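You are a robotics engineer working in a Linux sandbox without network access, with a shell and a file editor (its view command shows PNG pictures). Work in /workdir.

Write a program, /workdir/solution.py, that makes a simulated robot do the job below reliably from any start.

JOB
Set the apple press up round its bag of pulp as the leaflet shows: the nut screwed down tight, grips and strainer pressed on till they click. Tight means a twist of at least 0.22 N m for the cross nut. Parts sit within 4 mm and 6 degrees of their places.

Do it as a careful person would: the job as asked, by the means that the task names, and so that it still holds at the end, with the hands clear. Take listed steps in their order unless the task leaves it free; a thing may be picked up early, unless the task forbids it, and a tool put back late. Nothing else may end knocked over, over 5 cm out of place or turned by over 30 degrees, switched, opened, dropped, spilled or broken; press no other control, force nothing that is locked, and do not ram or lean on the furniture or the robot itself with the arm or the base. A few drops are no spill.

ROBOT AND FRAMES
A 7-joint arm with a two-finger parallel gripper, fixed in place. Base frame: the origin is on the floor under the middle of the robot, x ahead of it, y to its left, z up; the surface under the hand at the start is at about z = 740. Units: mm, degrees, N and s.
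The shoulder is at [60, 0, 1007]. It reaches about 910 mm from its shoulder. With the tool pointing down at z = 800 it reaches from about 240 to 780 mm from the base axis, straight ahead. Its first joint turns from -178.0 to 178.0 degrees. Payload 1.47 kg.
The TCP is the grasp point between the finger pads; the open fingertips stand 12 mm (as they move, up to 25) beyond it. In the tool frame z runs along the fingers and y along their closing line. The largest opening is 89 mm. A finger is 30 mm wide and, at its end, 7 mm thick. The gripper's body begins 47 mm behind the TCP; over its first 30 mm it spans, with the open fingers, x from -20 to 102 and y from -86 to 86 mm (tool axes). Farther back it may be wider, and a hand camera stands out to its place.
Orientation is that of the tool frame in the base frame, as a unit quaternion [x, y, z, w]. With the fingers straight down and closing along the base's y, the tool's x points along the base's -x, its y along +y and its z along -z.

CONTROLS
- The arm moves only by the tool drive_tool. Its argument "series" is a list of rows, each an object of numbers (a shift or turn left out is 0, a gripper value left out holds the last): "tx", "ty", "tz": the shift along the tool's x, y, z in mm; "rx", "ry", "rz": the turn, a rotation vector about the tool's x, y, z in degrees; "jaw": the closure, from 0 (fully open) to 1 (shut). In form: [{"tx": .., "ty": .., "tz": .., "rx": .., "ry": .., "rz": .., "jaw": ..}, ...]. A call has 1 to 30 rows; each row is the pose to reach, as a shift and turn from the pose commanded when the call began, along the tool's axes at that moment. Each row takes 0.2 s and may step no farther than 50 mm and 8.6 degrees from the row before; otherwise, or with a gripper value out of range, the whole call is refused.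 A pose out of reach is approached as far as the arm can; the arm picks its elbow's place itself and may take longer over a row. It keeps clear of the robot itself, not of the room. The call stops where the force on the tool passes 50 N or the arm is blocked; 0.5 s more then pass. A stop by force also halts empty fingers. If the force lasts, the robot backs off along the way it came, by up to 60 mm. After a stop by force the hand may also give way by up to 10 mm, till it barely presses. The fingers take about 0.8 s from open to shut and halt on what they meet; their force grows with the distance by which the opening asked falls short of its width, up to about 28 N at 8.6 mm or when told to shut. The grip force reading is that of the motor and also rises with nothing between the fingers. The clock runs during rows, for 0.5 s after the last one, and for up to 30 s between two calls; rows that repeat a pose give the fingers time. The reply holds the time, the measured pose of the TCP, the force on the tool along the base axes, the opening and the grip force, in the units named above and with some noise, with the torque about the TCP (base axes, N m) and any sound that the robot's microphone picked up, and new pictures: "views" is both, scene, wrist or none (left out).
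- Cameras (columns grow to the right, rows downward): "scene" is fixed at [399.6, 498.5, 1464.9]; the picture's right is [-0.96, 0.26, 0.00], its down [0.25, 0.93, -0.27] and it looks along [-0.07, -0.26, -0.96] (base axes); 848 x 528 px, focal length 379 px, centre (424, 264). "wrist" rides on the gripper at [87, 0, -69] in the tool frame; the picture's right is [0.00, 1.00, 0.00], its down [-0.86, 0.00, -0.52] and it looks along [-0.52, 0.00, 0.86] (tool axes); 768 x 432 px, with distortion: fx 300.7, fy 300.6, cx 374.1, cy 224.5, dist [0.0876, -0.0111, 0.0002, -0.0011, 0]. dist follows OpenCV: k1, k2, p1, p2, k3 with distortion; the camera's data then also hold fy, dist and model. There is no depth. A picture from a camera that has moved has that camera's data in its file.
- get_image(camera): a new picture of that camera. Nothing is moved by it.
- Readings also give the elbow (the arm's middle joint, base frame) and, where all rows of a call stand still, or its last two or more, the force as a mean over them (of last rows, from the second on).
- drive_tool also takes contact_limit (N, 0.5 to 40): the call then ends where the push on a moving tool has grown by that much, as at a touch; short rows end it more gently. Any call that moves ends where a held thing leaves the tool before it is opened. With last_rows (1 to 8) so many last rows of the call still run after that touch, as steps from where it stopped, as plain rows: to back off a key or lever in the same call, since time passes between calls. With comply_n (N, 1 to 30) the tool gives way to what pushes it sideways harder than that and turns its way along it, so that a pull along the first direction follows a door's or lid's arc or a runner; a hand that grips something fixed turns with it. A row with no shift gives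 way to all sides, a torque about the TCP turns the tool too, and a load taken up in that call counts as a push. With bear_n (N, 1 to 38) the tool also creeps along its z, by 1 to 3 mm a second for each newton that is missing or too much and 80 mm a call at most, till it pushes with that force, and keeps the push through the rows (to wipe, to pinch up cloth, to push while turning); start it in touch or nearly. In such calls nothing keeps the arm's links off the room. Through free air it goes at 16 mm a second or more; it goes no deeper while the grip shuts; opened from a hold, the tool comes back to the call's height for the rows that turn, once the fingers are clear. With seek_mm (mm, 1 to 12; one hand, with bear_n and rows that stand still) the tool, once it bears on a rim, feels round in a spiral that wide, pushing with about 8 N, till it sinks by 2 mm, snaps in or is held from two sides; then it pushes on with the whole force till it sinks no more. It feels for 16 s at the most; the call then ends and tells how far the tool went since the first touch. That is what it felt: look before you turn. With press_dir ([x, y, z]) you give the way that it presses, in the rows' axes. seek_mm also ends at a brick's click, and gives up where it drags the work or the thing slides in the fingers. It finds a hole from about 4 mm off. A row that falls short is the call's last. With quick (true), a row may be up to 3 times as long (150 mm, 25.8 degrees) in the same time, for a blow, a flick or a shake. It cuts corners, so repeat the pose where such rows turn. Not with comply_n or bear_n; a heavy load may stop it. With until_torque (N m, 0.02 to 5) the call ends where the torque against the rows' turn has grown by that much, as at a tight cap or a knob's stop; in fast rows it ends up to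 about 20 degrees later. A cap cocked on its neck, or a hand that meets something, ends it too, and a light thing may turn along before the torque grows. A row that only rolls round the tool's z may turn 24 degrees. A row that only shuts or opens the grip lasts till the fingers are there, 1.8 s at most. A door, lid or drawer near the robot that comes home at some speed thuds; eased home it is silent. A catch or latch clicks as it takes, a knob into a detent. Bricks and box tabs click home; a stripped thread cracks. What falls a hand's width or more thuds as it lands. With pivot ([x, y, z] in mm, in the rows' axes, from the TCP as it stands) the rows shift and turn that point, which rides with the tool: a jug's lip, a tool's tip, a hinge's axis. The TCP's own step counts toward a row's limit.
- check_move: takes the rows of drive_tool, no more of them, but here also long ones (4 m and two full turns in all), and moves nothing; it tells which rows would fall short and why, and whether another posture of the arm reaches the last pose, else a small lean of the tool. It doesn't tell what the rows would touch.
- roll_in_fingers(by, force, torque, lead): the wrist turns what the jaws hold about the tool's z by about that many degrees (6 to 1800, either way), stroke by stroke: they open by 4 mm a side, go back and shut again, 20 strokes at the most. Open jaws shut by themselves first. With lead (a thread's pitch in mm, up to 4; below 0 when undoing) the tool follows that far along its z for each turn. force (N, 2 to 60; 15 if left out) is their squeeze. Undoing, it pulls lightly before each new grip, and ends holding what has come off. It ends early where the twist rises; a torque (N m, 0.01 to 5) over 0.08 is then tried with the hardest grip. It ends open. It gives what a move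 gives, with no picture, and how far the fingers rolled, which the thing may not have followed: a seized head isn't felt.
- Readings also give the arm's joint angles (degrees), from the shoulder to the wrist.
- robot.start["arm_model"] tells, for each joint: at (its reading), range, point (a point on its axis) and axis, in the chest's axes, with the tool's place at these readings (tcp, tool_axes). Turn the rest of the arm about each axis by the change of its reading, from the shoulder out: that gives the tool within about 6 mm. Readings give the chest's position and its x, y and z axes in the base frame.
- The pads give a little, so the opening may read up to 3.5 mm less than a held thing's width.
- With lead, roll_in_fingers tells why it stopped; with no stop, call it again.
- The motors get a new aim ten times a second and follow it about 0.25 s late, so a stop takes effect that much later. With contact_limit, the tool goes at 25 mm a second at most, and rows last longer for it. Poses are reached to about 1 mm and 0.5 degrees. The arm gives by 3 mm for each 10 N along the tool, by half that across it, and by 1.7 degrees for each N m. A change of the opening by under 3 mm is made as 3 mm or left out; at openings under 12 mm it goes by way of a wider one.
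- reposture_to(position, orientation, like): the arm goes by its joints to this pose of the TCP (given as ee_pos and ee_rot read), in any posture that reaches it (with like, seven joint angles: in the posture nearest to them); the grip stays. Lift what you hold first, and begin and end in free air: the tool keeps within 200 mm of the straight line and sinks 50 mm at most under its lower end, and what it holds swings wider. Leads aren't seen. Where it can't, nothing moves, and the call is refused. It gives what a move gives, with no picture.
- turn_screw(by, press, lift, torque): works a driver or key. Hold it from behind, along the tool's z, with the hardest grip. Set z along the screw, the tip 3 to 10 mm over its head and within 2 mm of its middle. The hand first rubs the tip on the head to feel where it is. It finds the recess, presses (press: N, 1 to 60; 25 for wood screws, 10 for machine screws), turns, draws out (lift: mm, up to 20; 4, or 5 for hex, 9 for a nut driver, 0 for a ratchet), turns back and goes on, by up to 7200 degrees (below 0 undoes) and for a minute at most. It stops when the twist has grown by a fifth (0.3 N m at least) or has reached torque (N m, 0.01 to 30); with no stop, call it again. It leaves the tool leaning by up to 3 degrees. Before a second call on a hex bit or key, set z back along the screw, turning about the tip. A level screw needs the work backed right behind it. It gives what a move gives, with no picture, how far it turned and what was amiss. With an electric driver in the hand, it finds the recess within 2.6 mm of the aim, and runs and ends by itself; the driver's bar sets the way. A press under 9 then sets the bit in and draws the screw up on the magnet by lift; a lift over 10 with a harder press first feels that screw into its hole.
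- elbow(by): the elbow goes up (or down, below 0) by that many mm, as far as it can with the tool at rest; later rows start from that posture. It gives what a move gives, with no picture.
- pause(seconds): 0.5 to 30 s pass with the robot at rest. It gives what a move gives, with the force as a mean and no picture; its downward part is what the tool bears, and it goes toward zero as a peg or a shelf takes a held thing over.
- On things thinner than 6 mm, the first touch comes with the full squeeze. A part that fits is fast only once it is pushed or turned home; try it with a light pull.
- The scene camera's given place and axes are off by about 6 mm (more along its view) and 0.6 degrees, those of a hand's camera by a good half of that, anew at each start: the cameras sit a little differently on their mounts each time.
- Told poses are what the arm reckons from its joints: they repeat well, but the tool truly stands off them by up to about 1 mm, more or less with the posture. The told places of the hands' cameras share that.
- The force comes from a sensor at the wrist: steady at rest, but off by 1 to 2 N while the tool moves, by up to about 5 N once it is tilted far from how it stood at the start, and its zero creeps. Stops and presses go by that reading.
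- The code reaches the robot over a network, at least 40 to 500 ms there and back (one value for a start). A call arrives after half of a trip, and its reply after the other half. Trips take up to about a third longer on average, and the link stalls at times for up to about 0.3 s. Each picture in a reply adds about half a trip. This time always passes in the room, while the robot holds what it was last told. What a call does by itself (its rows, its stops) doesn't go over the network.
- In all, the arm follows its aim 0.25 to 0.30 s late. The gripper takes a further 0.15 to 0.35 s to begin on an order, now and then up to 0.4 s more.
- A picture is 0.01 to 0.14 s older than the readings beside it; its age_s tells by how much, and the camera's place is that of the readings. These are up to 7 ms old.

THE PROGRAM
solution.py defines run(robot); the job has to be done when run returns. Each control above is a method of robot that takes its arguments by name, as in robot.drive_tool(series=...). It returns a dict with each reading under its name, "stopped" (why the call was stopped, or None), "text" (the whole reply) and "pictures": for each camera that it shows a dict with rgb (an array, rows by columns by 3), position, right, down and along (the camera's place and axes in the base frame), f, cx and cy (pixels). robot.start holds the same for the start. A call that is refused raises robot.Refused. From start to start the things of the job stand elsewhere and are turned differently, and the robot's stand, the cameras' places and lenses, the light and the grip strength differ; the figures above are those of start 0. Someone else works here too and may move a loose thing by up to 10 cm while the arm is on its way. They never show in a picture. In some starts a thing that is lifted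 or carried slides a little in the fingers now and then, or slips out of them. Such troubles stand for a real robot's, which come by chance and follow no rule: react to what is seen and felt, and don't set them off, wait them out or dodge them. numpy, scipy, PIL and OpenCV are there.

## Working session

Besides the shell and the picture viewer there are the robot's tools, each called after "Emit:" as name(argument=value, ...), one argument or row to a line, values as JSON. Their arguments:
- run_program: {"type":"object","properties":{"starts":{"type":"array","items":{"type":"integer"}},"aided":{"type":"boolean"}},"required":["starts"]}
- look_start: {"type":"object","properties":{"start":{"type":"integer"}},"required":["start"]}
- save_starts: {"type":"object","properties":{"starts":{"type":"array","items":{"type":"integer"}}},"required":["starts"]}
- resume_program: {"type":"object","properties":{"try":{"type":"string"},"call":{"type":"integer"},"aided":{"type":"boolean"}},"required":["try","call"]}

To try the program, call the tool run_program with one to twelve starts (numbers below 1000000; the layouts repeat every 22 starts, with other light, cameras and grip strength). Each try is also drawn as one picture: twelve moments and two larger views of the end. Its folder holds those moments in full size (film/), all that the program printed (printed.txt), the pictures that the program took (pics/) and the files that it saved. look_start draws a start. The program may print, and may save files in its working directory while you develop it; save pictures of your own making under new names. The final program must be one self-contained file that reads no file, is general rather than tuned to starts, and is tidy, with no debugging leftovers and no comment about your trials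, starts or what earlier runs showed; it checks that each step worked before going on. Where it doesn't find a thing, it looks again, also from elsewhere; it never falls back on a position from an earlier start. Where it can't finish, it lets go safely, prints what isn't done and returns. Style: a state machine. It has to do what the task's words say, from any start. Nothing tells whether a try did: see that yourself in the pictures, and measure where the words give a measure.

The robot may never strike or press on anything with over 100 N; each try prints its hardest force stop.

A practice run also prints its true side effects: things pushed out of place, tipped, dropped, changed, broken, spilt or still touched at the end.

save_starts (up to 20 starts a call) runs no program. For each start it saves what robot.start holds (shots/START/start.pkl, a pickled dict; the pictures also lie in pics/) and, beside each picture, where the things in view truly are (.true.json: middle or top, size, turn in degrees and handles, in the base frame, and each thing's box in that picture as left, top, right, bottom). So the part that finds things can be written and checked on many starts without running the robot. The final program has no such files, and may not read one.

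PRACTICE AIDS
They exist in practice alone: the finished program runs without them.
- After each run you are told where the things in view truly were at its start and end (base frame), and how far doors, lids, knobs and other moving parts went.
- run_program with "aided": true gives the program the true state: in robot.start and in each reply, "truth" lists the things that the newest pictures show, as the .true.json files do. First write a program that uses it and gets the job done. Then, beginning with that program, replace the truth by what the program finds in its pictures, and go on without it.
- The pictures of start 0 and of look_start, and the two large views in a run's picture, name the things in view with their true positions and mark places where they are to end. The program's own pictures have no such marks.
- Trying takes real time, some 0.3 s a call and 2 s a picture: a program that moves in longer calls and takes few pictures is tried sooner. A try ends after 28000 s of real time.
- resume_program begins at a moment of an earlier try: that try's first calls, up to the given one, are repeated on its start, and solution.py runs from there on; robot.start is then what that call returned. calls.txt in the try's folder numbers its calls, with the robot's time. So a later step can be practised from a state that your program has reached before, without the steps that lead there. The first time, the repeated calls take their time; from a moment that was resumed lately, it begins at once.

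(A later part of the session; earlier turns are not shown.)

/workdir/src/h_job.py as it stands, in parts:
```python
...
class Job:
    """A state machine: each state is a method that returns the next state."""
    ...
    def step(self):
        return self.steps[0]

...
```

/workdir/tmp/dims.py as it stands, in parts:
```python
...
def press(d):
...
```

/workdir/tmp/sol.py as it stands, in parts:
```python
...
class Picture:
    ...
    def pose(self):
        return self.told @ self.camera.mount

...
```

View /workdir/tmp/a.png

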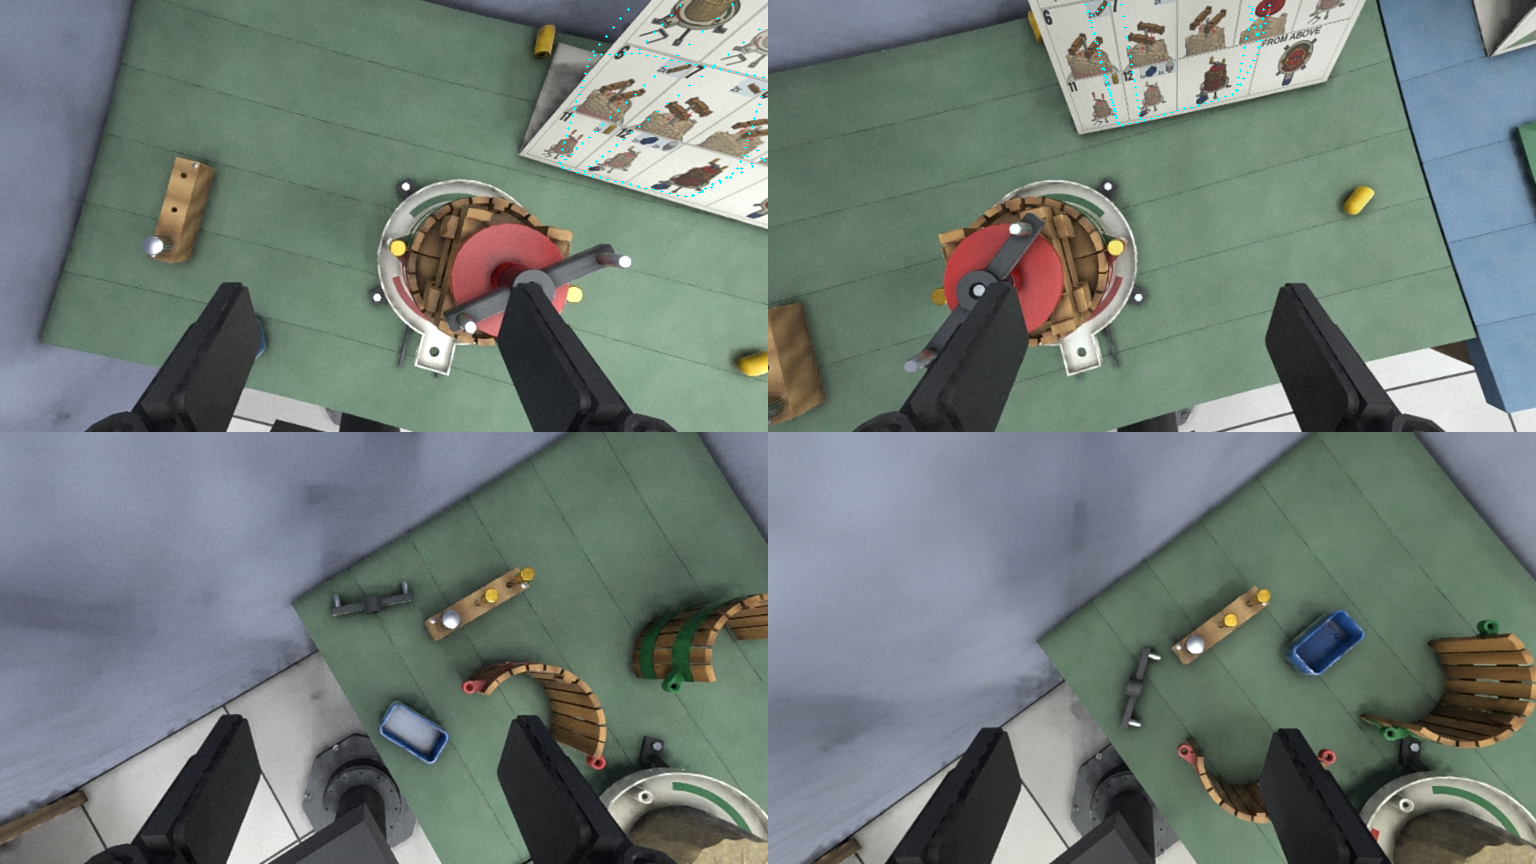

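```bash
cd /workdir && ls && cat build.sh && cat dev/x.py && ls runs | tail -20
```

```text
__pycache__
build.sh
dev
keep
lg
pics
runs
shots
solution.py
src
start0
tmp
#!/bin/sh
# no arguments: the clean program; with extras: a development build with logs
cd /workdir
if [ $# -eq 0 ]; then cat src/[a-z]_*.py | grep -v -e 'self\.log(' -e '# dev$' > solution.py
else cat src/[a-z]_*.py "$@" > solution.py; fi
python3 -m py_compile solution.py && wc -l solution.py
RESUME=('/workdir/runs/041_start134/st680.pkl','lower')
def _lower(self):
    arm=self.arm;P=self.drift@self.site.press.pose
    def rep(n):
        self.log(n,as_vector(inverse(P@shift(DISH_X))@arm.pose@self.hold)[:3].round(2).tolist(),'aim',as_vector(inverse(P@shift(DISH_X))@arm.aim@self.hold)[:3].round(2).tolist(),'F',(arm.force-idle[0])@P[:3,:3],'T',(arm.torque-idle[1])@P[:3,:3],str(arm.stopped)[:20],self.robot.clock)
    def tr():
        arm.look();self.log([ (t['centre'],t['yaw'],t['tilt']) for t in TRUTH if 'dish' in t['name']])
    top=arm.aim
    for aside in ((-1,1),(-1,-2),(-1,-4.5),(-1,-1.5),(-1,-2.5),(-1,-2),(2,-2)):
        arm.settle(top)
        idle=(arm.force,arm.torque)
        h=self.descend(np.array(aside,float));rep(f'DOWN {aside}')
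        arm.drive([shift(z=-2) @ arm.aim] * 3);rep('push');tr()
        start=shift(z=1.5+(arm.pose-arm.aim)[2,3])@arm.aim
        for way in ((0,1,0),(0,-1,0)):
            goal=shift(*P[:3,:3]@way*3.3)@start
            arm.drive([start]+arm.line(goal,1,start)+[goal]*2);rep(f'probe {way}')
        arm.drive([start]*3);rep('back')
        tr()
        arm.move(shift(z=top[2,3]-arm.aim[2,3])@arm.aim,3)
    return None
Job.lower=_lower
038_start129
038_start130
038_start131
038_start132
038_start133
039_start129
040_start129
041_start134
041_start135
041_start136
041_start137
041_start138
041_start139
041_start140
041_start141
041_start142
041_start143
042_start134
043_start134
044_start134
```

```bash
cd /workdir && diff -ru keep/src_041 src
```

```text
diff -ru keep/src_041/b_parts.py src/b_parts.py
--- keep/src_041/b_parts.py	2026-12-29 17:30:12.613700652 +0000
+++ src/b_parts.py	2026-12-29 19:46:41.384564838 +0000
@@ -6,7 +6,7 @@
 
 UP = np.array([0.0, 0.0, 1.0])
 TRAY_Z, BAG_Z, SPINDLE_Z, SLAT = 70.0, 150.0, 282.0, 16.3
-CRIB, PIN_Y, PEG_X, HUB_RADIUS, OUTLET_X, DISH_X = 38.0, 100.0, 58.0, 15.0, -138.7, -164.0
+CRIB, PIN_Y, PEG_X, HUB_RADIUS, OUTLET_X, DISH_X = 38.0, 100.0, 58.0, 15.0, -138.7, -164.7
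 
 
 def ring(radius, z, centre=(0.0, 0.0), normal=UP):
@@ -88,7 +88,8 @@
     profile = ((7.5, 0), (9.5, 2), (9.5, 42.9), (8.4, 44), (7.9, 44), (6.7, 42.8), (6.7, 3))
     ribs = np.stack([level(np.sign(outward) * [40.5, 18.5] + radius * outward, z) for radius, z in profile], 1)
     walls = [np.r_[one, other] for one, other in zip(ribs, np.roll(ribs, 1, 0))]
-    return Shape([(corners, BLUE) for corners in (prism(ribs[:, 0, :2], 0, 3), *walls)])
+    bends = ribs[:, :3].reshape(4, -1, 3)
+    return Shape([(corners, BLUE) for corners in (prism(ribs[:, 0, :2], 0, 3), *walls, *bends)])
 
 
 FEET = feet_shape()
diff -ru keep/src_041/g_steps.py src/g_steps.py
--- keep/src_041/g_steps.py	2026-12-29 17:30:12.613728958 +0000
+++ src/g_steps.py	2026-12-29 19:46:41.387249146 +0000
@@ -81,6 +81,6 @@
     Step("thrust plate", shift(z=THRUST_Z), from_above(SPINDLE_Z - THRUST_Z + 10), BY_PRESS, ANY_TURN),
     Step("nut", shift(z=NUT_Z), from_above(SPINDLE_Z - NUT_Z + 10), BY_PRESS, ANY_TURN, 11.5),
     *[Step("grip", shift(PEG_X * side, 0, 19.2), from_above(30), [(NUT, None)], ANY_TURN, 1.3, slack=14) for side in (1, -1)],
-    Step("dish", shift(DISH_X), [[(x, y, 9), (0, 0, 9)] for x, y in ((-58, 0), (-14, 62), (-14, -62))], BY_PRESS, END_FOR_END, slack=4),
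+    Step("dish", shift(DISH_X), [[(x, y, 9), (0, 0, 9)] for x, y in ((-58, 0), (-14, 62), (-14, -62))], BY_PRESS, END_FOR_END, slack=5),
     Step("strainer", shift(OUTLET_X, 0, 58), from_above(26), BY_PRESS, ANY_TURN, 1.0),
 ]
diff -ru keep/src_041/h_job.py src/h_job.py
--- keep/src_041/h_job.py	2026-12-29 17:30:12.614268619 +0000
+++ src/h_job.py	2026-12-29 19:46:41.386212726 +0000
@@ -391,21 +391,39 @@
 
     def next_aside(self, aside, idle, hops):
         """Where to try next, from how the readings at the touch differ from the idle ones: the way that a bevel
-        pushes the part, else away from the spot of the rim round it that it stands on, else round about."""
+        pushes the part, or away from the spot of a rim or rail that it stands on, else round about."""
         arm, press = self.arm, self.drift @ self.site.press.pose
         force, torque = arm.force - idle[0], 1000 * (arm.torque - idle[1])
+        moment = torque[[1, 0]] * [-1, 1] + (arm.pose @ self.hold - arm.pose)[2, 3] * force[:2]
+        spot = (arm.pose - press)[:2, 3] + moment / max(force[2], 2)
+        self.log("spot", spot @ press[:2, :2], force @ press[:3, :3])
+        if self.step.kind == "dish":
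+            across = spot @ press[:2, 1]
+            return aside - press[:2, :2] @ ((0, 1.4 * np.sign(across)) if abs(across) > 12 else (0.7, 0)) * (force[2] > 2)
         if length(force[:2]) > 1.4 and length(aside) < 3:
             return aside + 0.9 * unit(force[:2])
         if self.step.gate and force[2] > 2 and length(aside) < 4:
-            spot = arm.pose[:2, 3] + (torque[[1, 0]] * [-1, 1] + (arm.pose @ self.hold - arm.pose)[2, 3] * force[:2]) / force[2]
-            self.log("spot", (spot - press[:2, 3]) @ press[:2, :2])
-            return aside - 1.2 * unit(spot - press[:2, 3])
+            return aside - 1.2 * unit(spot)
         return press[:2, :2] @ next(hops, (0, 0))
 
+    def feel_rails(self):
+        """Whether the held dish is down between its rails, which then push back from both sides.  It ends midway."""
+        arm, across = self.arm, self.site.press.pose[:3, 1]
+        start, ends, push = shift(z=1.5 + (arm.pose - arm.aim)[2, 3]) @ arm.aim, [], 0.0
+        for side in (1, -1):
+            goal = shift(*3.5 * side * across) @ start
+            arm.drive([start, *arm.line(goal, 1, start), goal, goal])
+            ends.append(arm.pose)
+            push -= side * arm.force @ across
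+        arm.drive([blend(*ends, 0.5)] * 3)
+        self.log("rails", push, (ends[0] - ends[1])[:3, 3] @ across)
+        return push > 3.5
+
     def lower(self):
         """Lowers the part till it touches.  If that comes too early, it measures again and tries beside."""
         arm, step, fitting = self.arm, self.step, self.move.purpose == FIT
         slack, hops, aside = step.slack if fitting else 4.0, iter(HOPS), np.zeros(2)
+        guided = fitting and step.kind == "dish"
         for attempt in range(len(HOPS) + 1 if fitting else 2):
             if attempt:
                 arm.move(shift(z=self.tool_for(self.move.route[-2])[2, 3] - arm.aim[2, 3]) @ arm.aim, 6)
@@ -416,7 +434,7 @@
             if fitting and not arm.stopped:
                 self.doubtful = True
                 raise Trouble("it came down on nothing")
-            if fitting and height >= slack:
+            if guided or fitting and height >= slack:
                 height -= arm.pose[2, 3]
                 if attempt and step.bearers is BY_PRESS and step.turns is ANY_TURN:
                     arm.bear([arm.aim] * 2, 8, seek_mm=4)
@@ -424,9 +442,9 @@
                     arm.drive([shift(z=-2) @ arm.aim] * 3)
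                 height += arm.pose[2, 3]
                 self.log("pushed", height, (arm.force - idle[0]) @ self.site.press.pose[:3, :3])
-            if height < slack:
-                return self.start_thread if step.kind == "nut" and fitting else self.release
             aside = self.next_aside(aside, idle, hops)
+            if height < slack and (not guided or self.feel_rails()):
+                return self.start_thread if step.kind == "nut" and fitting else self.release
         raise Trouble("it doesn't go into its place")
 
     def start_thread(self):
```

```bash
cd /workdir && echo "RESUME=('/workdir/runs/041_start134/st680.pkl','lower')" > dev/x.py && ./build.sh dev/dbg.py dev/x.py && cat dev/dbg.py
```

```text
2685 solution.py


# ================= dev only
import pickle, os, time
np.set_printoptions(suppress=True,linewidth=200)
def _fmt(v):
    if isinstance(v,(float,np.floating)): return '%.2f'%v
    if isinstance(v,np.ndarray): return '['+' '.join('%.1f'%x if np.abs(v).max()>1.001 else '%.2f'%x for x in v.ravel())+']'
    return str(v)
TRUTH=[];LOG=[];SHOTS=[];CALLS=[0]
def _out(s):
    with open('log.txt','a') as f: f.write(s+'\n')
def _log(self,*v): _out('   '+' '.join(_fmt(x) for x in v))
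Job.log=_log
class Counting:
    def __init__(s,robot): s._r=robot;s.start=robot.start;s.Refused=robot.Refused;s.clock=0
    def __getattr__(s,name):
        if name.startswith('_'): raise AttributeError(name)
        f=getattr(s._r,name)
        def g(**k):
            CALLS[0]+=1
            try: r=f(**k)
            except s.Refused as e: _out(f'      REFUSED {name} {e}');raise
            s.clock=r.get('clock',s.clock)
            if r.get('truth') and r.get('pictures'): TRUTH[:]=r['truth']
            for key in r:
                if key not in KNOWN and not key.startswith('stopped') and r[key]: _out(f'      {name}.{key}: {str(r[key])[:300]}')
            if r.get('stopped') and 'contact_limit' not in k: _out(f'      STOP {name}: '+r['stopped'])
            return r
        return g
KNOWN={'stops so far','the tool went since the first touch',"joints allow a turn about the tool's z of",'mean force','stopped','text','taken','truth','pictures','clock','ee_pos','ee_rot','wrist_force','torque','width','grasp_force','joint angles','elbow','chest position','chest axes'}
def _state(job):
    ids={id(v):k for k,v in SHAPES.items()}
    d={k:v for k,v in job.__dict__.items() if k not in('robot','arm','planner','steps','survey')}
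    return dict(d=d,left=len(job.steps),camera=job.arm.camera,aim=job.arm.aim,calls=CALLS[0])
class _P(pickle.Pickler):
    def persistent_id(s,o):
        if isinstance(o,Shape):
            for k,v in SHAPES.items():
                if v is o: return k
            if o is FEET: return 'feet'
        if isinstance(o,type) and o.__name__ in globals() and o.__module__==__name__: return 'class:'+o.__name__
class _Dummy:
    survey=plan=carry=None
class _U(pickle.Unpickler):
    def find_class(s,m,n): return _Dummy if m=='__main__' else super().find_class(m,n)
    def persistent_load(s,k): return globals()[k[6:]] if k.startswith('class:') else FEET if k=='feet' else SHAPES[k]
def _dump(o,name):
    with open(name,'wb') as f: _P(f,2).dump(o)
def _load(name): return _U(open(name,'rb')).load()
def _wrap_state(name):
    f=getattr(Job,name)
    def g(self):
        _out(f'{name} #{CALLS[0]} t{self.robot.clock:.0f} w{time.time()-T0:.0f}'+(f' ODD {self.arm.joints}' if abs(self.arm.joints[2])>15 else ''))
        if name in SAVE_AT and self.site:
            _dump(_state(self),f'st{CALLS[0]}.pkl' if name!='recover' else f'st{CALLS[0]}r.pkl')
            if STOP(self,name): return None
        try: return f(self)
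        except Trouble as e: _out(f'   TROUBLE {e}');raise
        except Exception as e:
            import traceback;_out('   TROUBLE CRASH '+traceback.format_exc());raise
    setattr(Job,name,g)
_look=Arm.look
def _look2(self):
    p=_look(self);j=JOB[0]
    if 1:
        _dump(dict(truth=list(TRUTH),told=p.told,mount=p.camera.mount,tool=self.pose,opening=self.opening,focal=p.focal,centre=p.centre,lens=p.lens,
               rgb=cv2.imencode('.png',p.rgb.astype(np.uint8))[1],site=j.site,held=j.held,hold=j.hold,move=j.move,drift=j.drift),f'look{CALLS[0]}.pkl')
    _out(f'      look {CALLS[0]}')
    return p
Arm.look=_look2
JOB=[None];T0=time.time();SAVE_AT=('plan','spin','lower','press_home','finish','carry','start_thread','recover')
STOP=lambda job,name:False
RESUME=None;EXTRA=None
def run(robot):
    if 'wrist' not in robot.start.get('pictures',{}): 
        robot.pause(seconds=0.5);robot.start.update(robot.drive_tool(series=[{'tz':0.0}],views='wrist'))
    job=JOB[0]=Job(Counting(robot))
    for n in STATES:
        if hasattr(Job,n): _wrap_state(n)
    if RESUME:
        s=_load(RESUME[0]);s['d'].pop('survey',0);job.__dict__.update(s['d']);job.steps=list(LEAFLET[len(LEAFLET)-s['left']:]);job.arm.camera=s['camera'];job.arm.aim=s['aim'];CALLS[0]=s['calls']
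        import glob;d=_load(sorted(glob.glob(os.path.dirname(RESUME[0])+'/look*.pkl'))[0]);job.arm.camera_at=inverse(d['tool'])@d['told']
        if not hasattr(job.site,'spindle'): job.site.spindle=Thing('spindle',job.site.press.pose)
        job.planner=Planner(job.site,job.arm.kinematics);job.survey=getattr(job,RESUME[1])
    job.run()
    if EXTRA: EXTRA(job)
STATES='survey plan search approach grasp drag tip lift carry line_up lower release inspect recover finish start_thread spin tighten press_home give_up set_aside put_back check_all'.split()
```

Emit:
resume_program(
  try="041_start134",
  call=680,
)

```text
start 134: the program ran to its end; ended at 1539 s after 57 calls; force stops 0; side effects: none; picture: runs/045_start134/film.png
truly, at the start (base frame, mm): half plate middle [474.0, -255.0, 758.0], turned -78.0 degrees; half plate middle [593.0, -278.0, 758.0], turned -78.0 degrees; press block middle [263.0, -519.0, 752.0], turned 81.0 degrees; press block middle [327.0, -103.0, 752.0], turned 121.0 degrees; press block middle [341.0, -239.0, 752.0], turned -80.0 degrees; press block middle [336.0, -361.0, 752.0], turned -2.0 degrees; press block middle [365.0, -424.0, 752.0], turned 178.0 degrees; press block middle [402.0, -568.0, 752.0], turned -70.0 degrees; thrust plate middle [524.0, -461.0, 753.0], turned 129.0 degrees; blue juice dish middle [614.0, 263.0, 762.0], turned 95.0 degrees; green basket half middle [690.0, 107.0, 792.0], turned -167.0 degrees; red basket half middle [393.0, 182.0, 792.0], turned 142.0 degrees; basket pin middle [499.0, 383.0, 795.0], turned -90.0 degrees; basket pin middle [554.0, 383.0, 795.0], turned -90.0 degrees; cross nut middle [335.0, 379.0, 755.0], turned 37.0 degrees; outlet strainer middle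 [445.0, 383.0, 791.0], turned -90.0 degrees
truly, at the end (base frame, mm): half plate middle [573.0, -52.0, 908.0], turned -89.0 degrees; half plate middle [498.0, -54.0, 908.0], turned 91.0 degrees; press block middle [536.0, -92.0, 962.0], turned -179.0 degrees; press block middle [534.0, -16.0, 962.0], turned -178.0 degrees; press block middle [573.0, -53.0, 946.0], turned -89.0 degrees; press block middle [536.0, -91.0, 930.0], turned 1.0 degrees; press block middle [497.0, -55.0, 946.0], turned -89.0 degrees; press block middle [535.0, -15.0, 930.0], turned 1.0 degrees; thrust plate middle [535.0, -52.0, 987.0], turned 167.0 degrees; blue juice dish middle [370.0, -52.0, 762.0], turned 91.0 degrees; green basket half middle [573.0, -52.0, 862.0], turned -90.0 degrees; red basket half middle [497.0, -53.0, 862.0], turned 90.0 degrees; basket pin middle [536.0, -152.0, 868.0], turned 135.0 degrees; basket pin middle [535.0, 47.0, 868.0], turned -44.0 degrees; cross nut middle [535.0, -52.0, 1020.0], turned -40.0 degrees; outlet strainer middle [397.0, -52.0, 818.0], turned 75.0 degrees
The press is set up.
```

```bash
cd /workdir && cat runs/045_start134/log.txt | head -70
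```

```text
lower #680 t0 w5
   lowered 0 4.06 True [0.00 0.00]
   pushed 1.86 [-1.6 -0.1 0.4]
   spot [-200.4 -9.3] [-1.6 -0.1 0.4]
   rails 12.00 4.10
release #685 t1442 w14
inspect #687 t1446 w16
      look 688
   press [-0.10 0.15 0.37 -0.01 -0.02 -0.07]
   placed 0.92 [0.4 -0.8 0.6 0.3 -0.5 1.5]
plan #688 t1446 w18
   plan strainer fit it 1.66 [445.6 382.3 791.5] [-0.0 -0.0 27.0] [-0.00 -1.00]
approach #688 t1446 w27
      look 692
   seen 0.66 [0.16 0.46 -0.02]
grasp #692 t1464 w39
   grasp 27.20 27.60 [0.64 0.14 -0.39 0.13 0.18 0.03] [1.00 0.30 0.00]
lift #697 t1472 w44
   lifted 27.20 [0.80 0.40 -0.60] [-0.06 0.14 0.01]
      look 700
   hold 0.76 0 [-1.2 0.1 0.3 0.0 -0.8 -0.0]
carry #700 t1476 w48
   low way 73
line_up #710 t1498 w69
      look 711
   hold 0.69 0 [-1.4 -0.0 0.4 0.1 -0.7 -0.0]
   press [0.43 0.13 0.06 0.05 0.06 -0.30]
   frame [0.00 0.00 0.00 0.00 0.00 0.00] [0.00 0.00 0.00 0.00 0.00 0.00]
lower #712 t1501 w72
   lowered 0 -0.35 True [0.00 0.00]
   spot [-152.3 6.9] [0.50 -0.30 0.50]
release #713 t1507 w77
inspect #715 t1510 w79
      look 716
   press [0.23 0.13 -0.08 0.00 -0.01 -0.29]
   placed 0.80 [-0.10 -0.12 0.37 -0.26 -0.33 -0.00]
press_home #716 t1511 w81
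      look 721
   press [0.04 0.38 0.16 -0.00 -0.07 -0.25]
   touch [0.6 -0.0 1.2] [0.80 0.40 1.00]
      drive_tool.heard: snap
   pushed [-2.7 0.4 -10.8] [0.27 -0.15 -0.03] [-4.9 0.5 22.8] snap
inspect #733 t1536 w101
      look 734
   press [0.32 0.07 0.19 -0.01 0.01 -0.26]
   placed 0.82 [0.01 0.39 0.04 -0.39 -0.13 -0.00]
plan #734 t1536 w102
finish #734 t1536 w102
```

View /workdir/runs/045_start134/film.png

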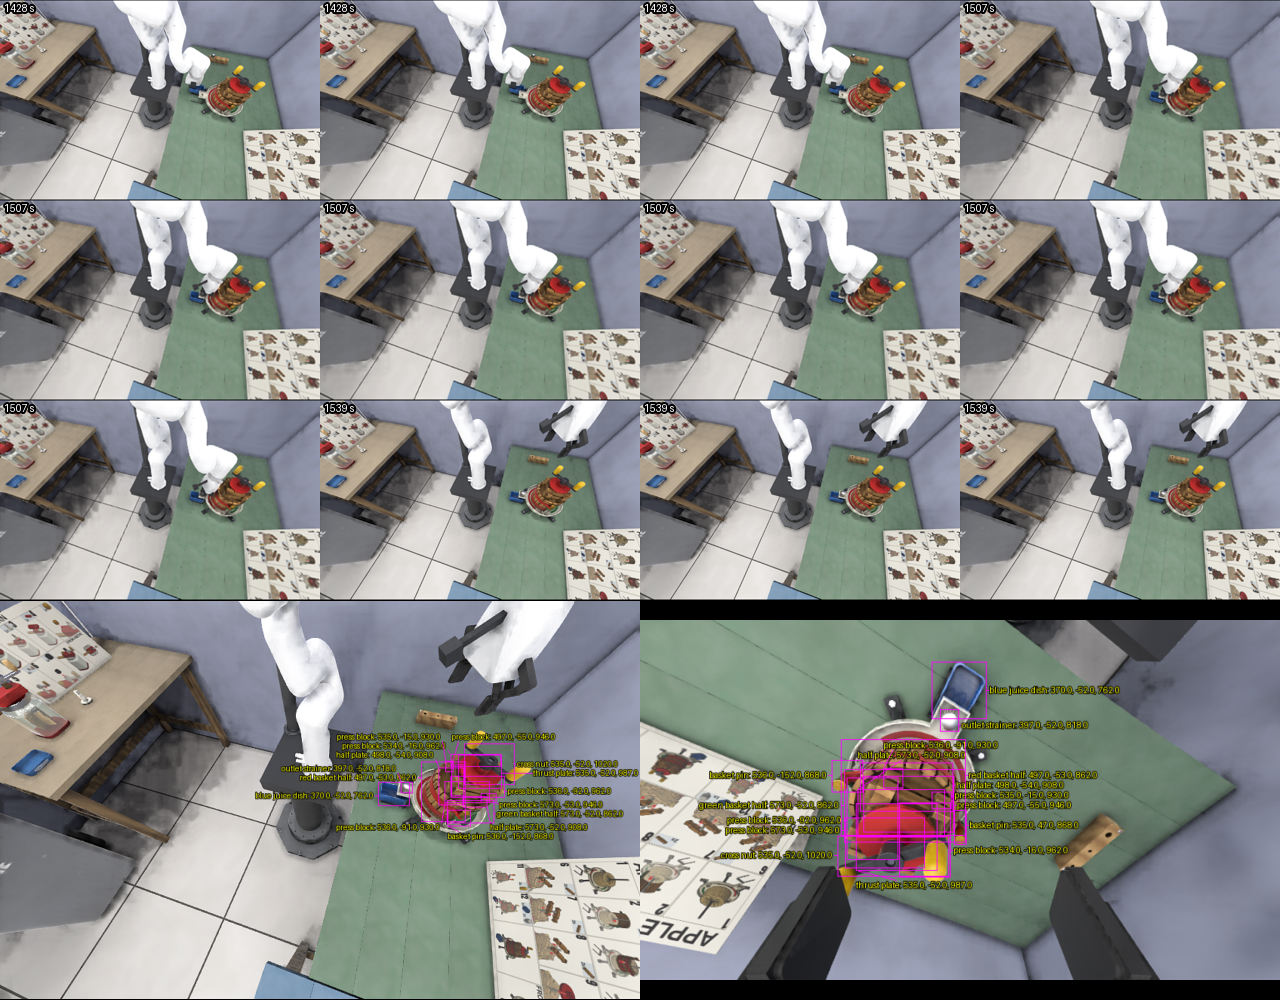

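```bash
cd /workdir && cat > dev/x.py <<'EOF'
RESUME=('/workdir/runs/041_start134/st680.pkl','lower')
_desc=Job.descend
def _d2(self,aside):
    if self.step.kind=='dish': aside=aside+self.site.press.pose[:2,:2]@np.array([0,3.0])
    return _desc(self,aside)
Job.descend=_d2
STOP=lambda job,name:name=='plan'
EOF
./build.sh dev/dbg.py dev/x.py; sed -n 365,450p src/h_job.py
```

```text
2691 solution.py
                site.refresh(self.step.concerned(site.assembly), picture, self.drift)
                move.route = [self.frame @ inverse(self.planned_in) @ pose for pose in move.route]
                self.log("frame", as_vector(inverse(site.press.pose) @ self.frame), as_vector(inverse(self.planned_in) @ self.frame))
                self.planned_in = self.frame
            if self.has_slid() and self.planner.best_route(self.held, self.hold, move.width, [move.route]) is None:
                raise Trouble("it has slid too far in the fingers")
            change = as_vector(inverse(before) @ self.tool_for(move.route[k]))
            arm.settle(self.tool_for(move.route[k]))
            self.check_hold()
            if length(change[:3]) < 3 and length(change[3:]) < 3:
                break

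    def descend(self, aside):
        """Lowers the part, shifted aside, till it touches.  Tells how far over its goal it then is."""
        arm, goal = self.arm, self.tool_for(self.move.route[-1])
        if self.move.purpose == FIT and self.step.gate:
            gate = self.step.frame(self.site.assembly, self.step.gate)
            over = shift(*aside) @ self.tool_for(gate @ inverse(self.frame) @ self.move.route[-1])
            way = [shift(z=arm.aim[2, 3] - goal[2, 3]) @ over] * 2
            if not arm.drive(way + arm.line(shift(z=18) @ over, 1.5, way[0]), contact_limit=3.5):
                return arm.pose[2, 3] - goal[2, 3]
        goal = shift(*aside) @ goal
        way = [shift(z=arm.aim[2, 3] - goal[2, 3]) @ goal] * 2
        way += arm.line(shift(z=-5) @ goal, max(1.2, (way[0][2, 3] - goal[2, 3] + 5) / 27), way[0])
        arm.drive(way, contact_limit=3.5)
        return arm.pose[2, 3] - goal[2, 3]

    def next_aside(self, aside, idle, hops):
        """Where to try next, from how the readings at the touch differ from the idle ones: the way that a bevel
        pushes the part, or away from the spot of a rim or rail that it stands on, else round about."""
        arm, press = self.arm, self.drift @ self.site.press.pose
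        force, torque = arm.force - idle[0], 1000 * (arm.torque - idle[1])
        moment = torque[[1, 0]] * [-1, 1] + (arm.pose @ self.hold - arm.pose)[2, 3] * force[:2]
        spot = (arm.pose - press)[:2, 3] + moment / max(force[2], 2)
        self.log("spot", spot @ press[:2, :2], force @ press[:3, :3])
        if self.step.kind == "dish":
            across = spot @ press[:2, 1]
            return aside - press[:2, :2] @ ((0, 1.4 * np.sign(across)) if abs(across) > 12 else (0.7, 0)) * (force[2] > 2)
        if length(force[:2]) > 1.4 and length(aside) < 3:
            return aside + 0.9 * unit(force[:2])
        if self.step.gate and force[2] > 2 and length(aside) < 4:
            return aside - 1.2 * unit(spot)
        return press[:2, :2] @ next(hops, (0, 0))

    def feel_rails(self):
        """Whether the held dish is down between its rails, which then push back from both sides.  It ends midway."""
        arm, across = self.arm, self.site.press.pose[:3, 1]
        start, ends, push = shift(z=1.5 + (arm.pose - arm.aim)[2, 3]) @ arm.aim, [], 0.0
        for side in (1, -1):
            goal = shift(*3.5 * side * across) @ start
            arm.drive([start, *arm.line(goal, 1, start), goal, goal])
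            ends.append(arm.pose)
            push -= side * arm.force @ across
        arm.drive([blend(*ends, 0.5)] * 3)
        self.log("rails", push, (ends[0] - ends[1])[:3, 3] @ across)
        return push > 3.5

    def lower(self):
        """Lowers the part till it touches.  If that comes too early, it measures again and tries beside."""
        arm, step, fitting = self.arm, self.step, self.move.purpose == FIT
        slack, hops, aside = step.slack if fitting else 4.0, iter(HOPS), np.zeros(2)
        guided = fitting and step.kind == "dish"
        for attempt in range(len(HOPS) + 1 if fitting else 2):
            if attempt:
                arm.move(shift(z=self.tool_for(self.move.route[-2])[2, 3] - arm.aim[2, 3]) @ arm.aim, 6)
                self.centre_on(-2)
            idle, height = (arm.force, arm.torque), self.descend(aside)
            self.check_hold()
            self.log("lowered", attempt, height, bool(arm.stopped), aside @ self.site.press.pose[:2, :2])
            if fitting and not arm.stopped:
                self.doubtful = True
                raise Trouble("it came down on nothing")
            if guided or fitting and height >= slack:
                height -= arm.pose[2, 3]
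                if attempt and step.bearers is BY_PRESS and step.turns is ANY_TURN:
                    arm.bear([arm.aim] * 2, 8, seek_mm=4)
                else:
                    arm.drive([shift(z=-2) @ arm.aim] * 3)
                height += arm.pose[2, 3]
                self.log("pushed", height, (arm.force - idle[0]) @ self.site.press.pose[:3, :3])
            aside = self.next_aside(aside, idle, hops)
            if height < slack and (not guided or self.feel_rails()):
                return self.start_thread if step.kind == "nut" and fitting else self.release
        raise Trouble("it doesn't go into its place")

    def start_thread(self):
```

Emit:
resume_program(
  try="041_start134",
  call=680,
)

```text
start 134: the program ran to its end; ended at 1472 s after 29 calls; force stops 0; side effects: none; picture: runs/046_start134/film.png
truly, at the start (base frame, mm): half plate middle [474.0, -255.0, 758.0], turned -78.0 degrees; half plate middle [593.0, -278.0, 758.0], turned -78.0 degrees; press block middle [263.0, -519.0, 752.0], turned 81.0 degrees; press block middle [327.0, -103.0, 752.0], turned 121.0 degrees; press block middle [341.0, -239.0, 752.0], turned -80.0 degrees; press block middle [336.0, -361.0, 752.0], turned -2.0 degrees; press block middle [365.0, -424.0, 752.0], turned 178.0 degrees; press block middle [402.0, -568.0, 752.0], turned -70.0 degrees; thrust plate middle [524.0, -461.0, 753.0], turned 129.0 degrees; blue juice dish middle [614.0, 263.0, 762.0], turned 95.0 degrees; green basket half middle [690.0, 107.0, 792.0], turned -167.0 degrees; red basket half middle [393.0, 182.0, 792.0], turned 142.0 degrees; basket pin middle [499.0, 383.0, 795.0], turned -90.0 degrees; basket pin middle [554.0, 383.0, 795.0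], turned -90.0 degrees; cross nut middle [335.0, 379.0, 755.0], turned 37.0 degrees; outlet strainer middle [445.0, 383.0, 791.0], turned -90.0 degrees
truly, at the end (base frame, mm): half plate middle [573.0, -52.0, 908.0], turned -89.0 degrees; half plate middle [498.0, -54.0, 908.0], turned 91.0 degrees; press block middle [536.0, -92.0, 962.0], turned -179.0 degrees; press block middle [534.0, -16.0, 962.0], turned -178.0 degrees; press block middle [573.0, -53.0, 946.0], turned -89.0 degrees; press block middle [536.0, -91.0, 930.0], turned 1.0 degrees; press block middle [497.0, -55.0, 946.0], turned -89.0 degrees; press block middle [535.0, -15.0, 930.0], turned 1.0 degrees; thrust plate middle [535.0, -52.0, 987.0], turned 167.0 degrees; blue juice dish middle [369.0, -52.0, 762.0], turned 90.0 degrees; green basket half middle [573.0, -52.0, 862.0], turned -90.0 degrees; red basket half middle [497.0, -53.0, 862.0], turned 90.0 degrees; basket pin middle [536.0, -152.0, 868.0], turned 135.0 degrees; cross nut middle [535.0, -52.0, 1020.0], turned -40.0 degrees; outlet strainer middle [445.0, 383.0, 791.0], turned -90.0 degrees; yellow grip middle [579.0, -90.0, 1042.0], turned -146.0 degrees
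```

```bash
cd /workdir && cat runs/046_start134/log.txt | head -70
```

```text
lower #680 t0 w4
   lowered 0 3.96 True [0.00 0.00]
   pushed 3.86 [-4.0 -0.6 7.3]
   spot [-193.4 22.7] [-4.0 -0.6 7.3]
   rails 1.10 6.70
      look 687
   hold 0.82 0 [-0.09 0.12 -0.23 0.01 -0.61 -0.39]
   press [-1.3 0.5 0.2 0.0 0.0 0.0]
   frame [0.00 0.00 0.00 0.00 0.00 0.00] [0.00 0.00 0.00 0.00 0.00 0.00]
      look 691
   hold 0.81 0 [0.34 0.12 -0.78 -0.10 -0.83 -0.30]
   press [-0.64 0.11 -0.72 -0.04 -0.04 0.00]
   frame [0.00 0.00 0.00 0.00 0.00 0.00] [0.00 0.00 0.00 0.00 0.00 0.00]
   lowered 1 7.39 True [-0.0 -1.4]
   pushed 7.19 [-1.9 0.2 6.0]
   spot [-190.4 26.2] [-1.9 0.2 6.0]
      look 698
   hold 0.81 0 [0.23 0.14 -0.66 -0.12 -0.74 -0.28]
   press [-0.8 1.2 0.1 0.0 0.0 0.0]
   frame [0.00 0.00 0.00 0.00 0.00 0.00] [0.00 0.00 0.00 0.00 0.00 0.00]
   lowered 2 1.31 True [-0.0 -2.8]
   pushed 1.21 [-1.8 1.0 7.0]
   spot [-196.6 -24.8] [-1.8 1.0 7.0]
   rails 10.40 3.80
release #704 t1468 w41
inspect #706 t1472 w43
      look 707
   press [-0.06 0.39 0.31 -0.01 -0.01 -0.11]
   placed 0.92 [-1.2 -0.8 0.4 0.2 -0.6 0.3]
plan #707 t1472 w45
```

```bash
cd /workdir && grep -n "class Site" -A95 src/d_finding.py; cat tmp/tl.py; cat tmp/tp.py
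```

```text
289:class Site:
290-    """What is known of the bench: the press, what stands round it, and where the parts are."""
291-    LIKELY = 0.42
292-
293-    def __init__(self, press, pictures, shoulder):
294-        self.press, self.spindle, self.loose, self.fitted = press, Thing("spindle", press.pose), [], []
295-        self.fixtures = [(FEET, press.pose)]
296-        view = TopView(pictures, press.pose, (-700, -850), (700, 850), self.assembly)
297-        bench = view.largest_patch(view.bare > 0.5, 15)
298-        if len(bench) < 5000:
299-            raise Trouble("the bench isn't in view")
300-        self.low, self.high = np.percentile(bench, [0.2, 99.8], axis=0)
301-        inside = ((view.grid > self.low) & (view.grid < self.high)).all(-1)
302-        hidden = view.largest_patch(inside & (view.bare < -0.5), 130)
303-        if len(hidden):
304-            foot = hidden[ConvexHull(hidden).vertices]
305-            leaflet = np.r_[level(foot, 0), level(foot + [140, 0], 270)]
306-            self.fixtures.append((Shape([(leaflet, PAPER)], step=12), press.pose))
307-        (front, right), (back, left) = self.low, self.high
308-        walls = [box((back, back + 300), (-900, 900), (0, 900)), box((-900, 900), (left, left + 300), (0, 900)),
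309-                 box((front, back), (right - 400, right - 130), (0, 300))]
310-        self.bounds = [(Shape([(wall, WHITE)], step=100), press.pose) for wall in walls]
311-        self.bounds.append((Shape([(lathe((75, -400), (75, 60)), WHITE)], step=20), shift(*shoulder)))
312-
313-    @property
314-    def bench_z(self):
315-        return self.press.pose[2, 3]
316-
317-    @property
318-    def assembly(self):
319-        return [self.press, self.spindle, *self.fitted]
320-
321-    @property
322-    def top(self):
323-        """The height of the highest part, or of the bag."""
324-        return max(self.bench_z + BAG_Z, *(thing.heights.max() for thing in [self.press, *self.fitted, *self.loose]))
325-
326-    def things(self, *but):
327-        return [thing for thing in [*self.assembly, *self.loose, *self.fixtures] if not any(thing is b for b in but)]
328-
329-    def on_bench(self, points, margin):
330-        """Whether points are over the bench, that far from its edges."""
331-        spots = apply(inverse(self.press.pose), points)[..., :2]
332-        return np.minimum(spots - self.low, self.high - spots).min(-1) > margin
333-
334-    def on_press(self, part):
335-        """Whether a part lies on the press or in the dish's guide rather than free on the bench."""
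336-        x, y, z = apply(inverse(self.press.pose), part.centre)
337-        return np.hypot(x, y) < 160 and z > 60 or part.kind == "dish" and np.hypot(x - DISH_X, y) < 15
338-
339-    def settled(self, part):
340-        """The pose in which a part that was let go over the bench comes to rest; its own if it is on something else."""
341-        if self.on_press(part) or any(thing.kind == "rack" and gap(part, thing) < 1 for thing in self.loose):
342-            return part.pose
343-        rest = resting(part.shape, -part.pose[2, :3])
344-        spin = part.pose[:3, :3] @ rest[:3, :3].T
345-        return shift(*part.centre[:2], self.bench_z) @ turn(z=bearing(spin[:2, 0] + [spin[1, 1], -spin[0, 1]])) @ rest
346-
347-    def refresh(self, things, picture, drift):
348-        """Measures anew those of these things that a picture shows well: a part may shift as the next goes on."""
349-        for thing in things:
350-            others, before = [(shape, drift @ pose) for shape, pose in self.things(thing)], drift @ thing.pose
351-            guess, least = drift @ self.press.pose @ thing.seat, max(0.4, support(thing.shape, before, [picture], others) - 0.02)
352-            if thing.kind == "nut":
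353-                angles = np.arange(-30, 30.1, 0.5)
354-                guess = best_of(thing.shape, before, [about(before[:3, 3], turn(z=a)) for a in angles], np.abs(angles) / 600, picture, others)
355-            rating, pose = best_refined(thing.shape, [before, guess], [picture], SLIGHTLY, WIDE[1:] + FINE, others)
356-            if len(Edges(picture, thing.shape, pose, others).points) > 30 and rating > least:
357-                thing.pose = inverse(drift) @ pose
358-            for grip in [part for part in self.fitted if part.kind == "grip" and thing.kind == "nut"]:
359-                grip.pose = thing.pose @ grip.seat
360-
361-    def find_again(self, part, picture):
362-        """Measures a part on the bench anew, where it was or, if it has been moved, near by.  Gives its rating."""
363-        others = self.things(part)
364-        rated = [best_fit(part.kind, part.pose, [picture], others)]
365-        rest = resting(part.shape, -part.pose[2, :3])
366-        if rated[0][0] < 0.65 and part.kind not in RACK_SEATS:
367-            middle = apply(inverse(self.press.pose), part.centre)[:2]
368-            view = TopView([picture], self.press.pose, middle - 200, middle + 200, others)
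369-            for guess in view.guesses(part.shape, rest, 2):
370-                rating, thing = best_fit(part.kind, guess, [picture], others)
371-                rated.append((rating - 0.1 - any(overlap(thing, other) for other in others), thing))
372-        rating, seen = max(rated, key=lambda pair: pair[0])
373-        part.pose = seen.pose
374-        return rating
375-
376-    def missing(self, kind):
377-        return STOCK[kind] - sum(thing.kind == kind for thing in self.loose + self.fitted)
378-
379-    def review(self, pictures, around, least):
380-        """The loose things near a point that the pictures should show and don't bear out."""
381-        gone = []
382-        for thing in self.loose:
383-            others = self.things(thing)
384-            clear = [picture for picture in pictures if length(thing.centre - around) < 220 and in_view(thing, picture, others)]
from base import *
ims=[]
for r,n in (('041_start137',738),('041_start137',735),('041_start137',15),('041_start134',15)):
    L=looks(r);n=min(L,key=lambda k:abs(k-n));d=look(r,n);pic=d['pic']
    site=state(r,sorted(int(f.split('/st')[-1][:-4]) for f in glob.glob(rundir(r)+'/st*[0-9].pkl'))[0])['d']['site']
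    ims.append(draw(pic,[],1,site.fixtures[1:]))
save(np.vstack([np.hstack(ims[:2]),np.hstack(ims[2:])]))
for d in sorted(glob.glob('/workdir/runs/038*')+glob.glob('/workdir/runs/041*')):
    r=os.path.basename(d);site=state(r,sorted(int(f.split('/st')[-1][:-4]) for f in glob.glob(d+'/st*[0-9].pkl'))[0])['d']['site']
    if site.fixtures[1:]:
        c=site.fixtures[1][0].corners;c=c[c[:,2]<1];print(r,c.min(0)[:2],c.max(0)[:2],site.low,site.high)
    else: print(r,'none')
from base import *
rng=np.random.default_rng(0)
for s in map(int,sys.argv[3:]):
    site,K=true_site(s);pl=Planner(site,K);out=f'== {s} '
    while site.missing('grip'):
        t=Thing('grip',site.press.pose@shift(rng.uniform(-270,100),rng.uniform(-500,560))@turn(z=rng.uniform(0,360))@RESTS['grip'][0])
        if length((t.centre-K.shoulder)[:2])<830 and all(gap(t,o)>15 for o in site.things()) and length((t.centre-site.press.centre)[:2])>190: site.loose.append(t)
    if site.missing('nut'): site.loose.append(Thing('nut',site.press.pose@shift(-200,300)))
    for i,st in enumerate(LEAFLET[:int(sys.argv[2])]):
        if 'NONE' in out: break
        t0=time.time();frame=st.frame(site.assembly)
        if i<int(sys.argv[1]):
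            p=[p for p in site.loose if p.kind==st.kind][0];p.pose=frame@st.place;p.seat=st.place;site.loose.remove(p);site.fitted.append(p);continue
        out+='|'+st.kind[:2]
        for hop in range(4):
            parts=[p for p in site.loose if p.kind==st.kind]
            m=pl.next_move(parts,st.routes(frame),[])
            if m is None:
                out+=' NONE'+str([(apply(inverse(site.press.pose),p.centre)[:2].round().tolist(),round(length((p.centre-K.shoulder)[:2])),round(wrap(bearing(p.pose[:3,2 if p.kind=='grip' else 0])-bearing(p.centre-K.shoulder)))) for p in parts]);break
            a,b=m.part.pose@m.tool,m.route[-1]@m.tool;qa,qb=K.solve([a,b])[0]
            f=lambda T:np.copysign(np.degrees(np.arccos(min(1,-T[2,2]))),T[2,0])
            out+=f' {m.purpose[0]}{getattr(m,"cost",0):.0f}'+(f'({f(a):.0f},{f(b):.0f})' if abs(f(a))>25 and i<13 else '')
            tl=length(as_vector(inverse(m.pick)@m.tool)[3:])
            if tl>1: out+=f'<TILT{tl:.0f} r{length((m.part.centre-K.shoulder)[:2]):.0f}>'
            m.part.pose=m.route[-1]
            if m.purpose==FIT:
                m.part.pose=m.part.pose@shift(z=-st.proud)
                m.part.seat=st.seat_of(m.part,frame);site.loose.remove(m.part);site.fitted.append(m.part);break
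        if time.time()-t0>15: out+=f' t{time.time()-t0:.0f}'
    print(out,flush=True)
```

```bash
cd /workdir && rm -rf keep/src_047 && cp -r src keep/src_047 && ./build.sh dev/dbg.py && tail -3 solution.py
```

```text
2684 solution.py
    job.run()
    if EXTRA: EXTRA(job)
STATES='survey plan search approach grasp drag tip lift carry line_up lower release inspect recover finish start_thread spin tighten press_home give_up set_aside put_back check_all'.split()
```

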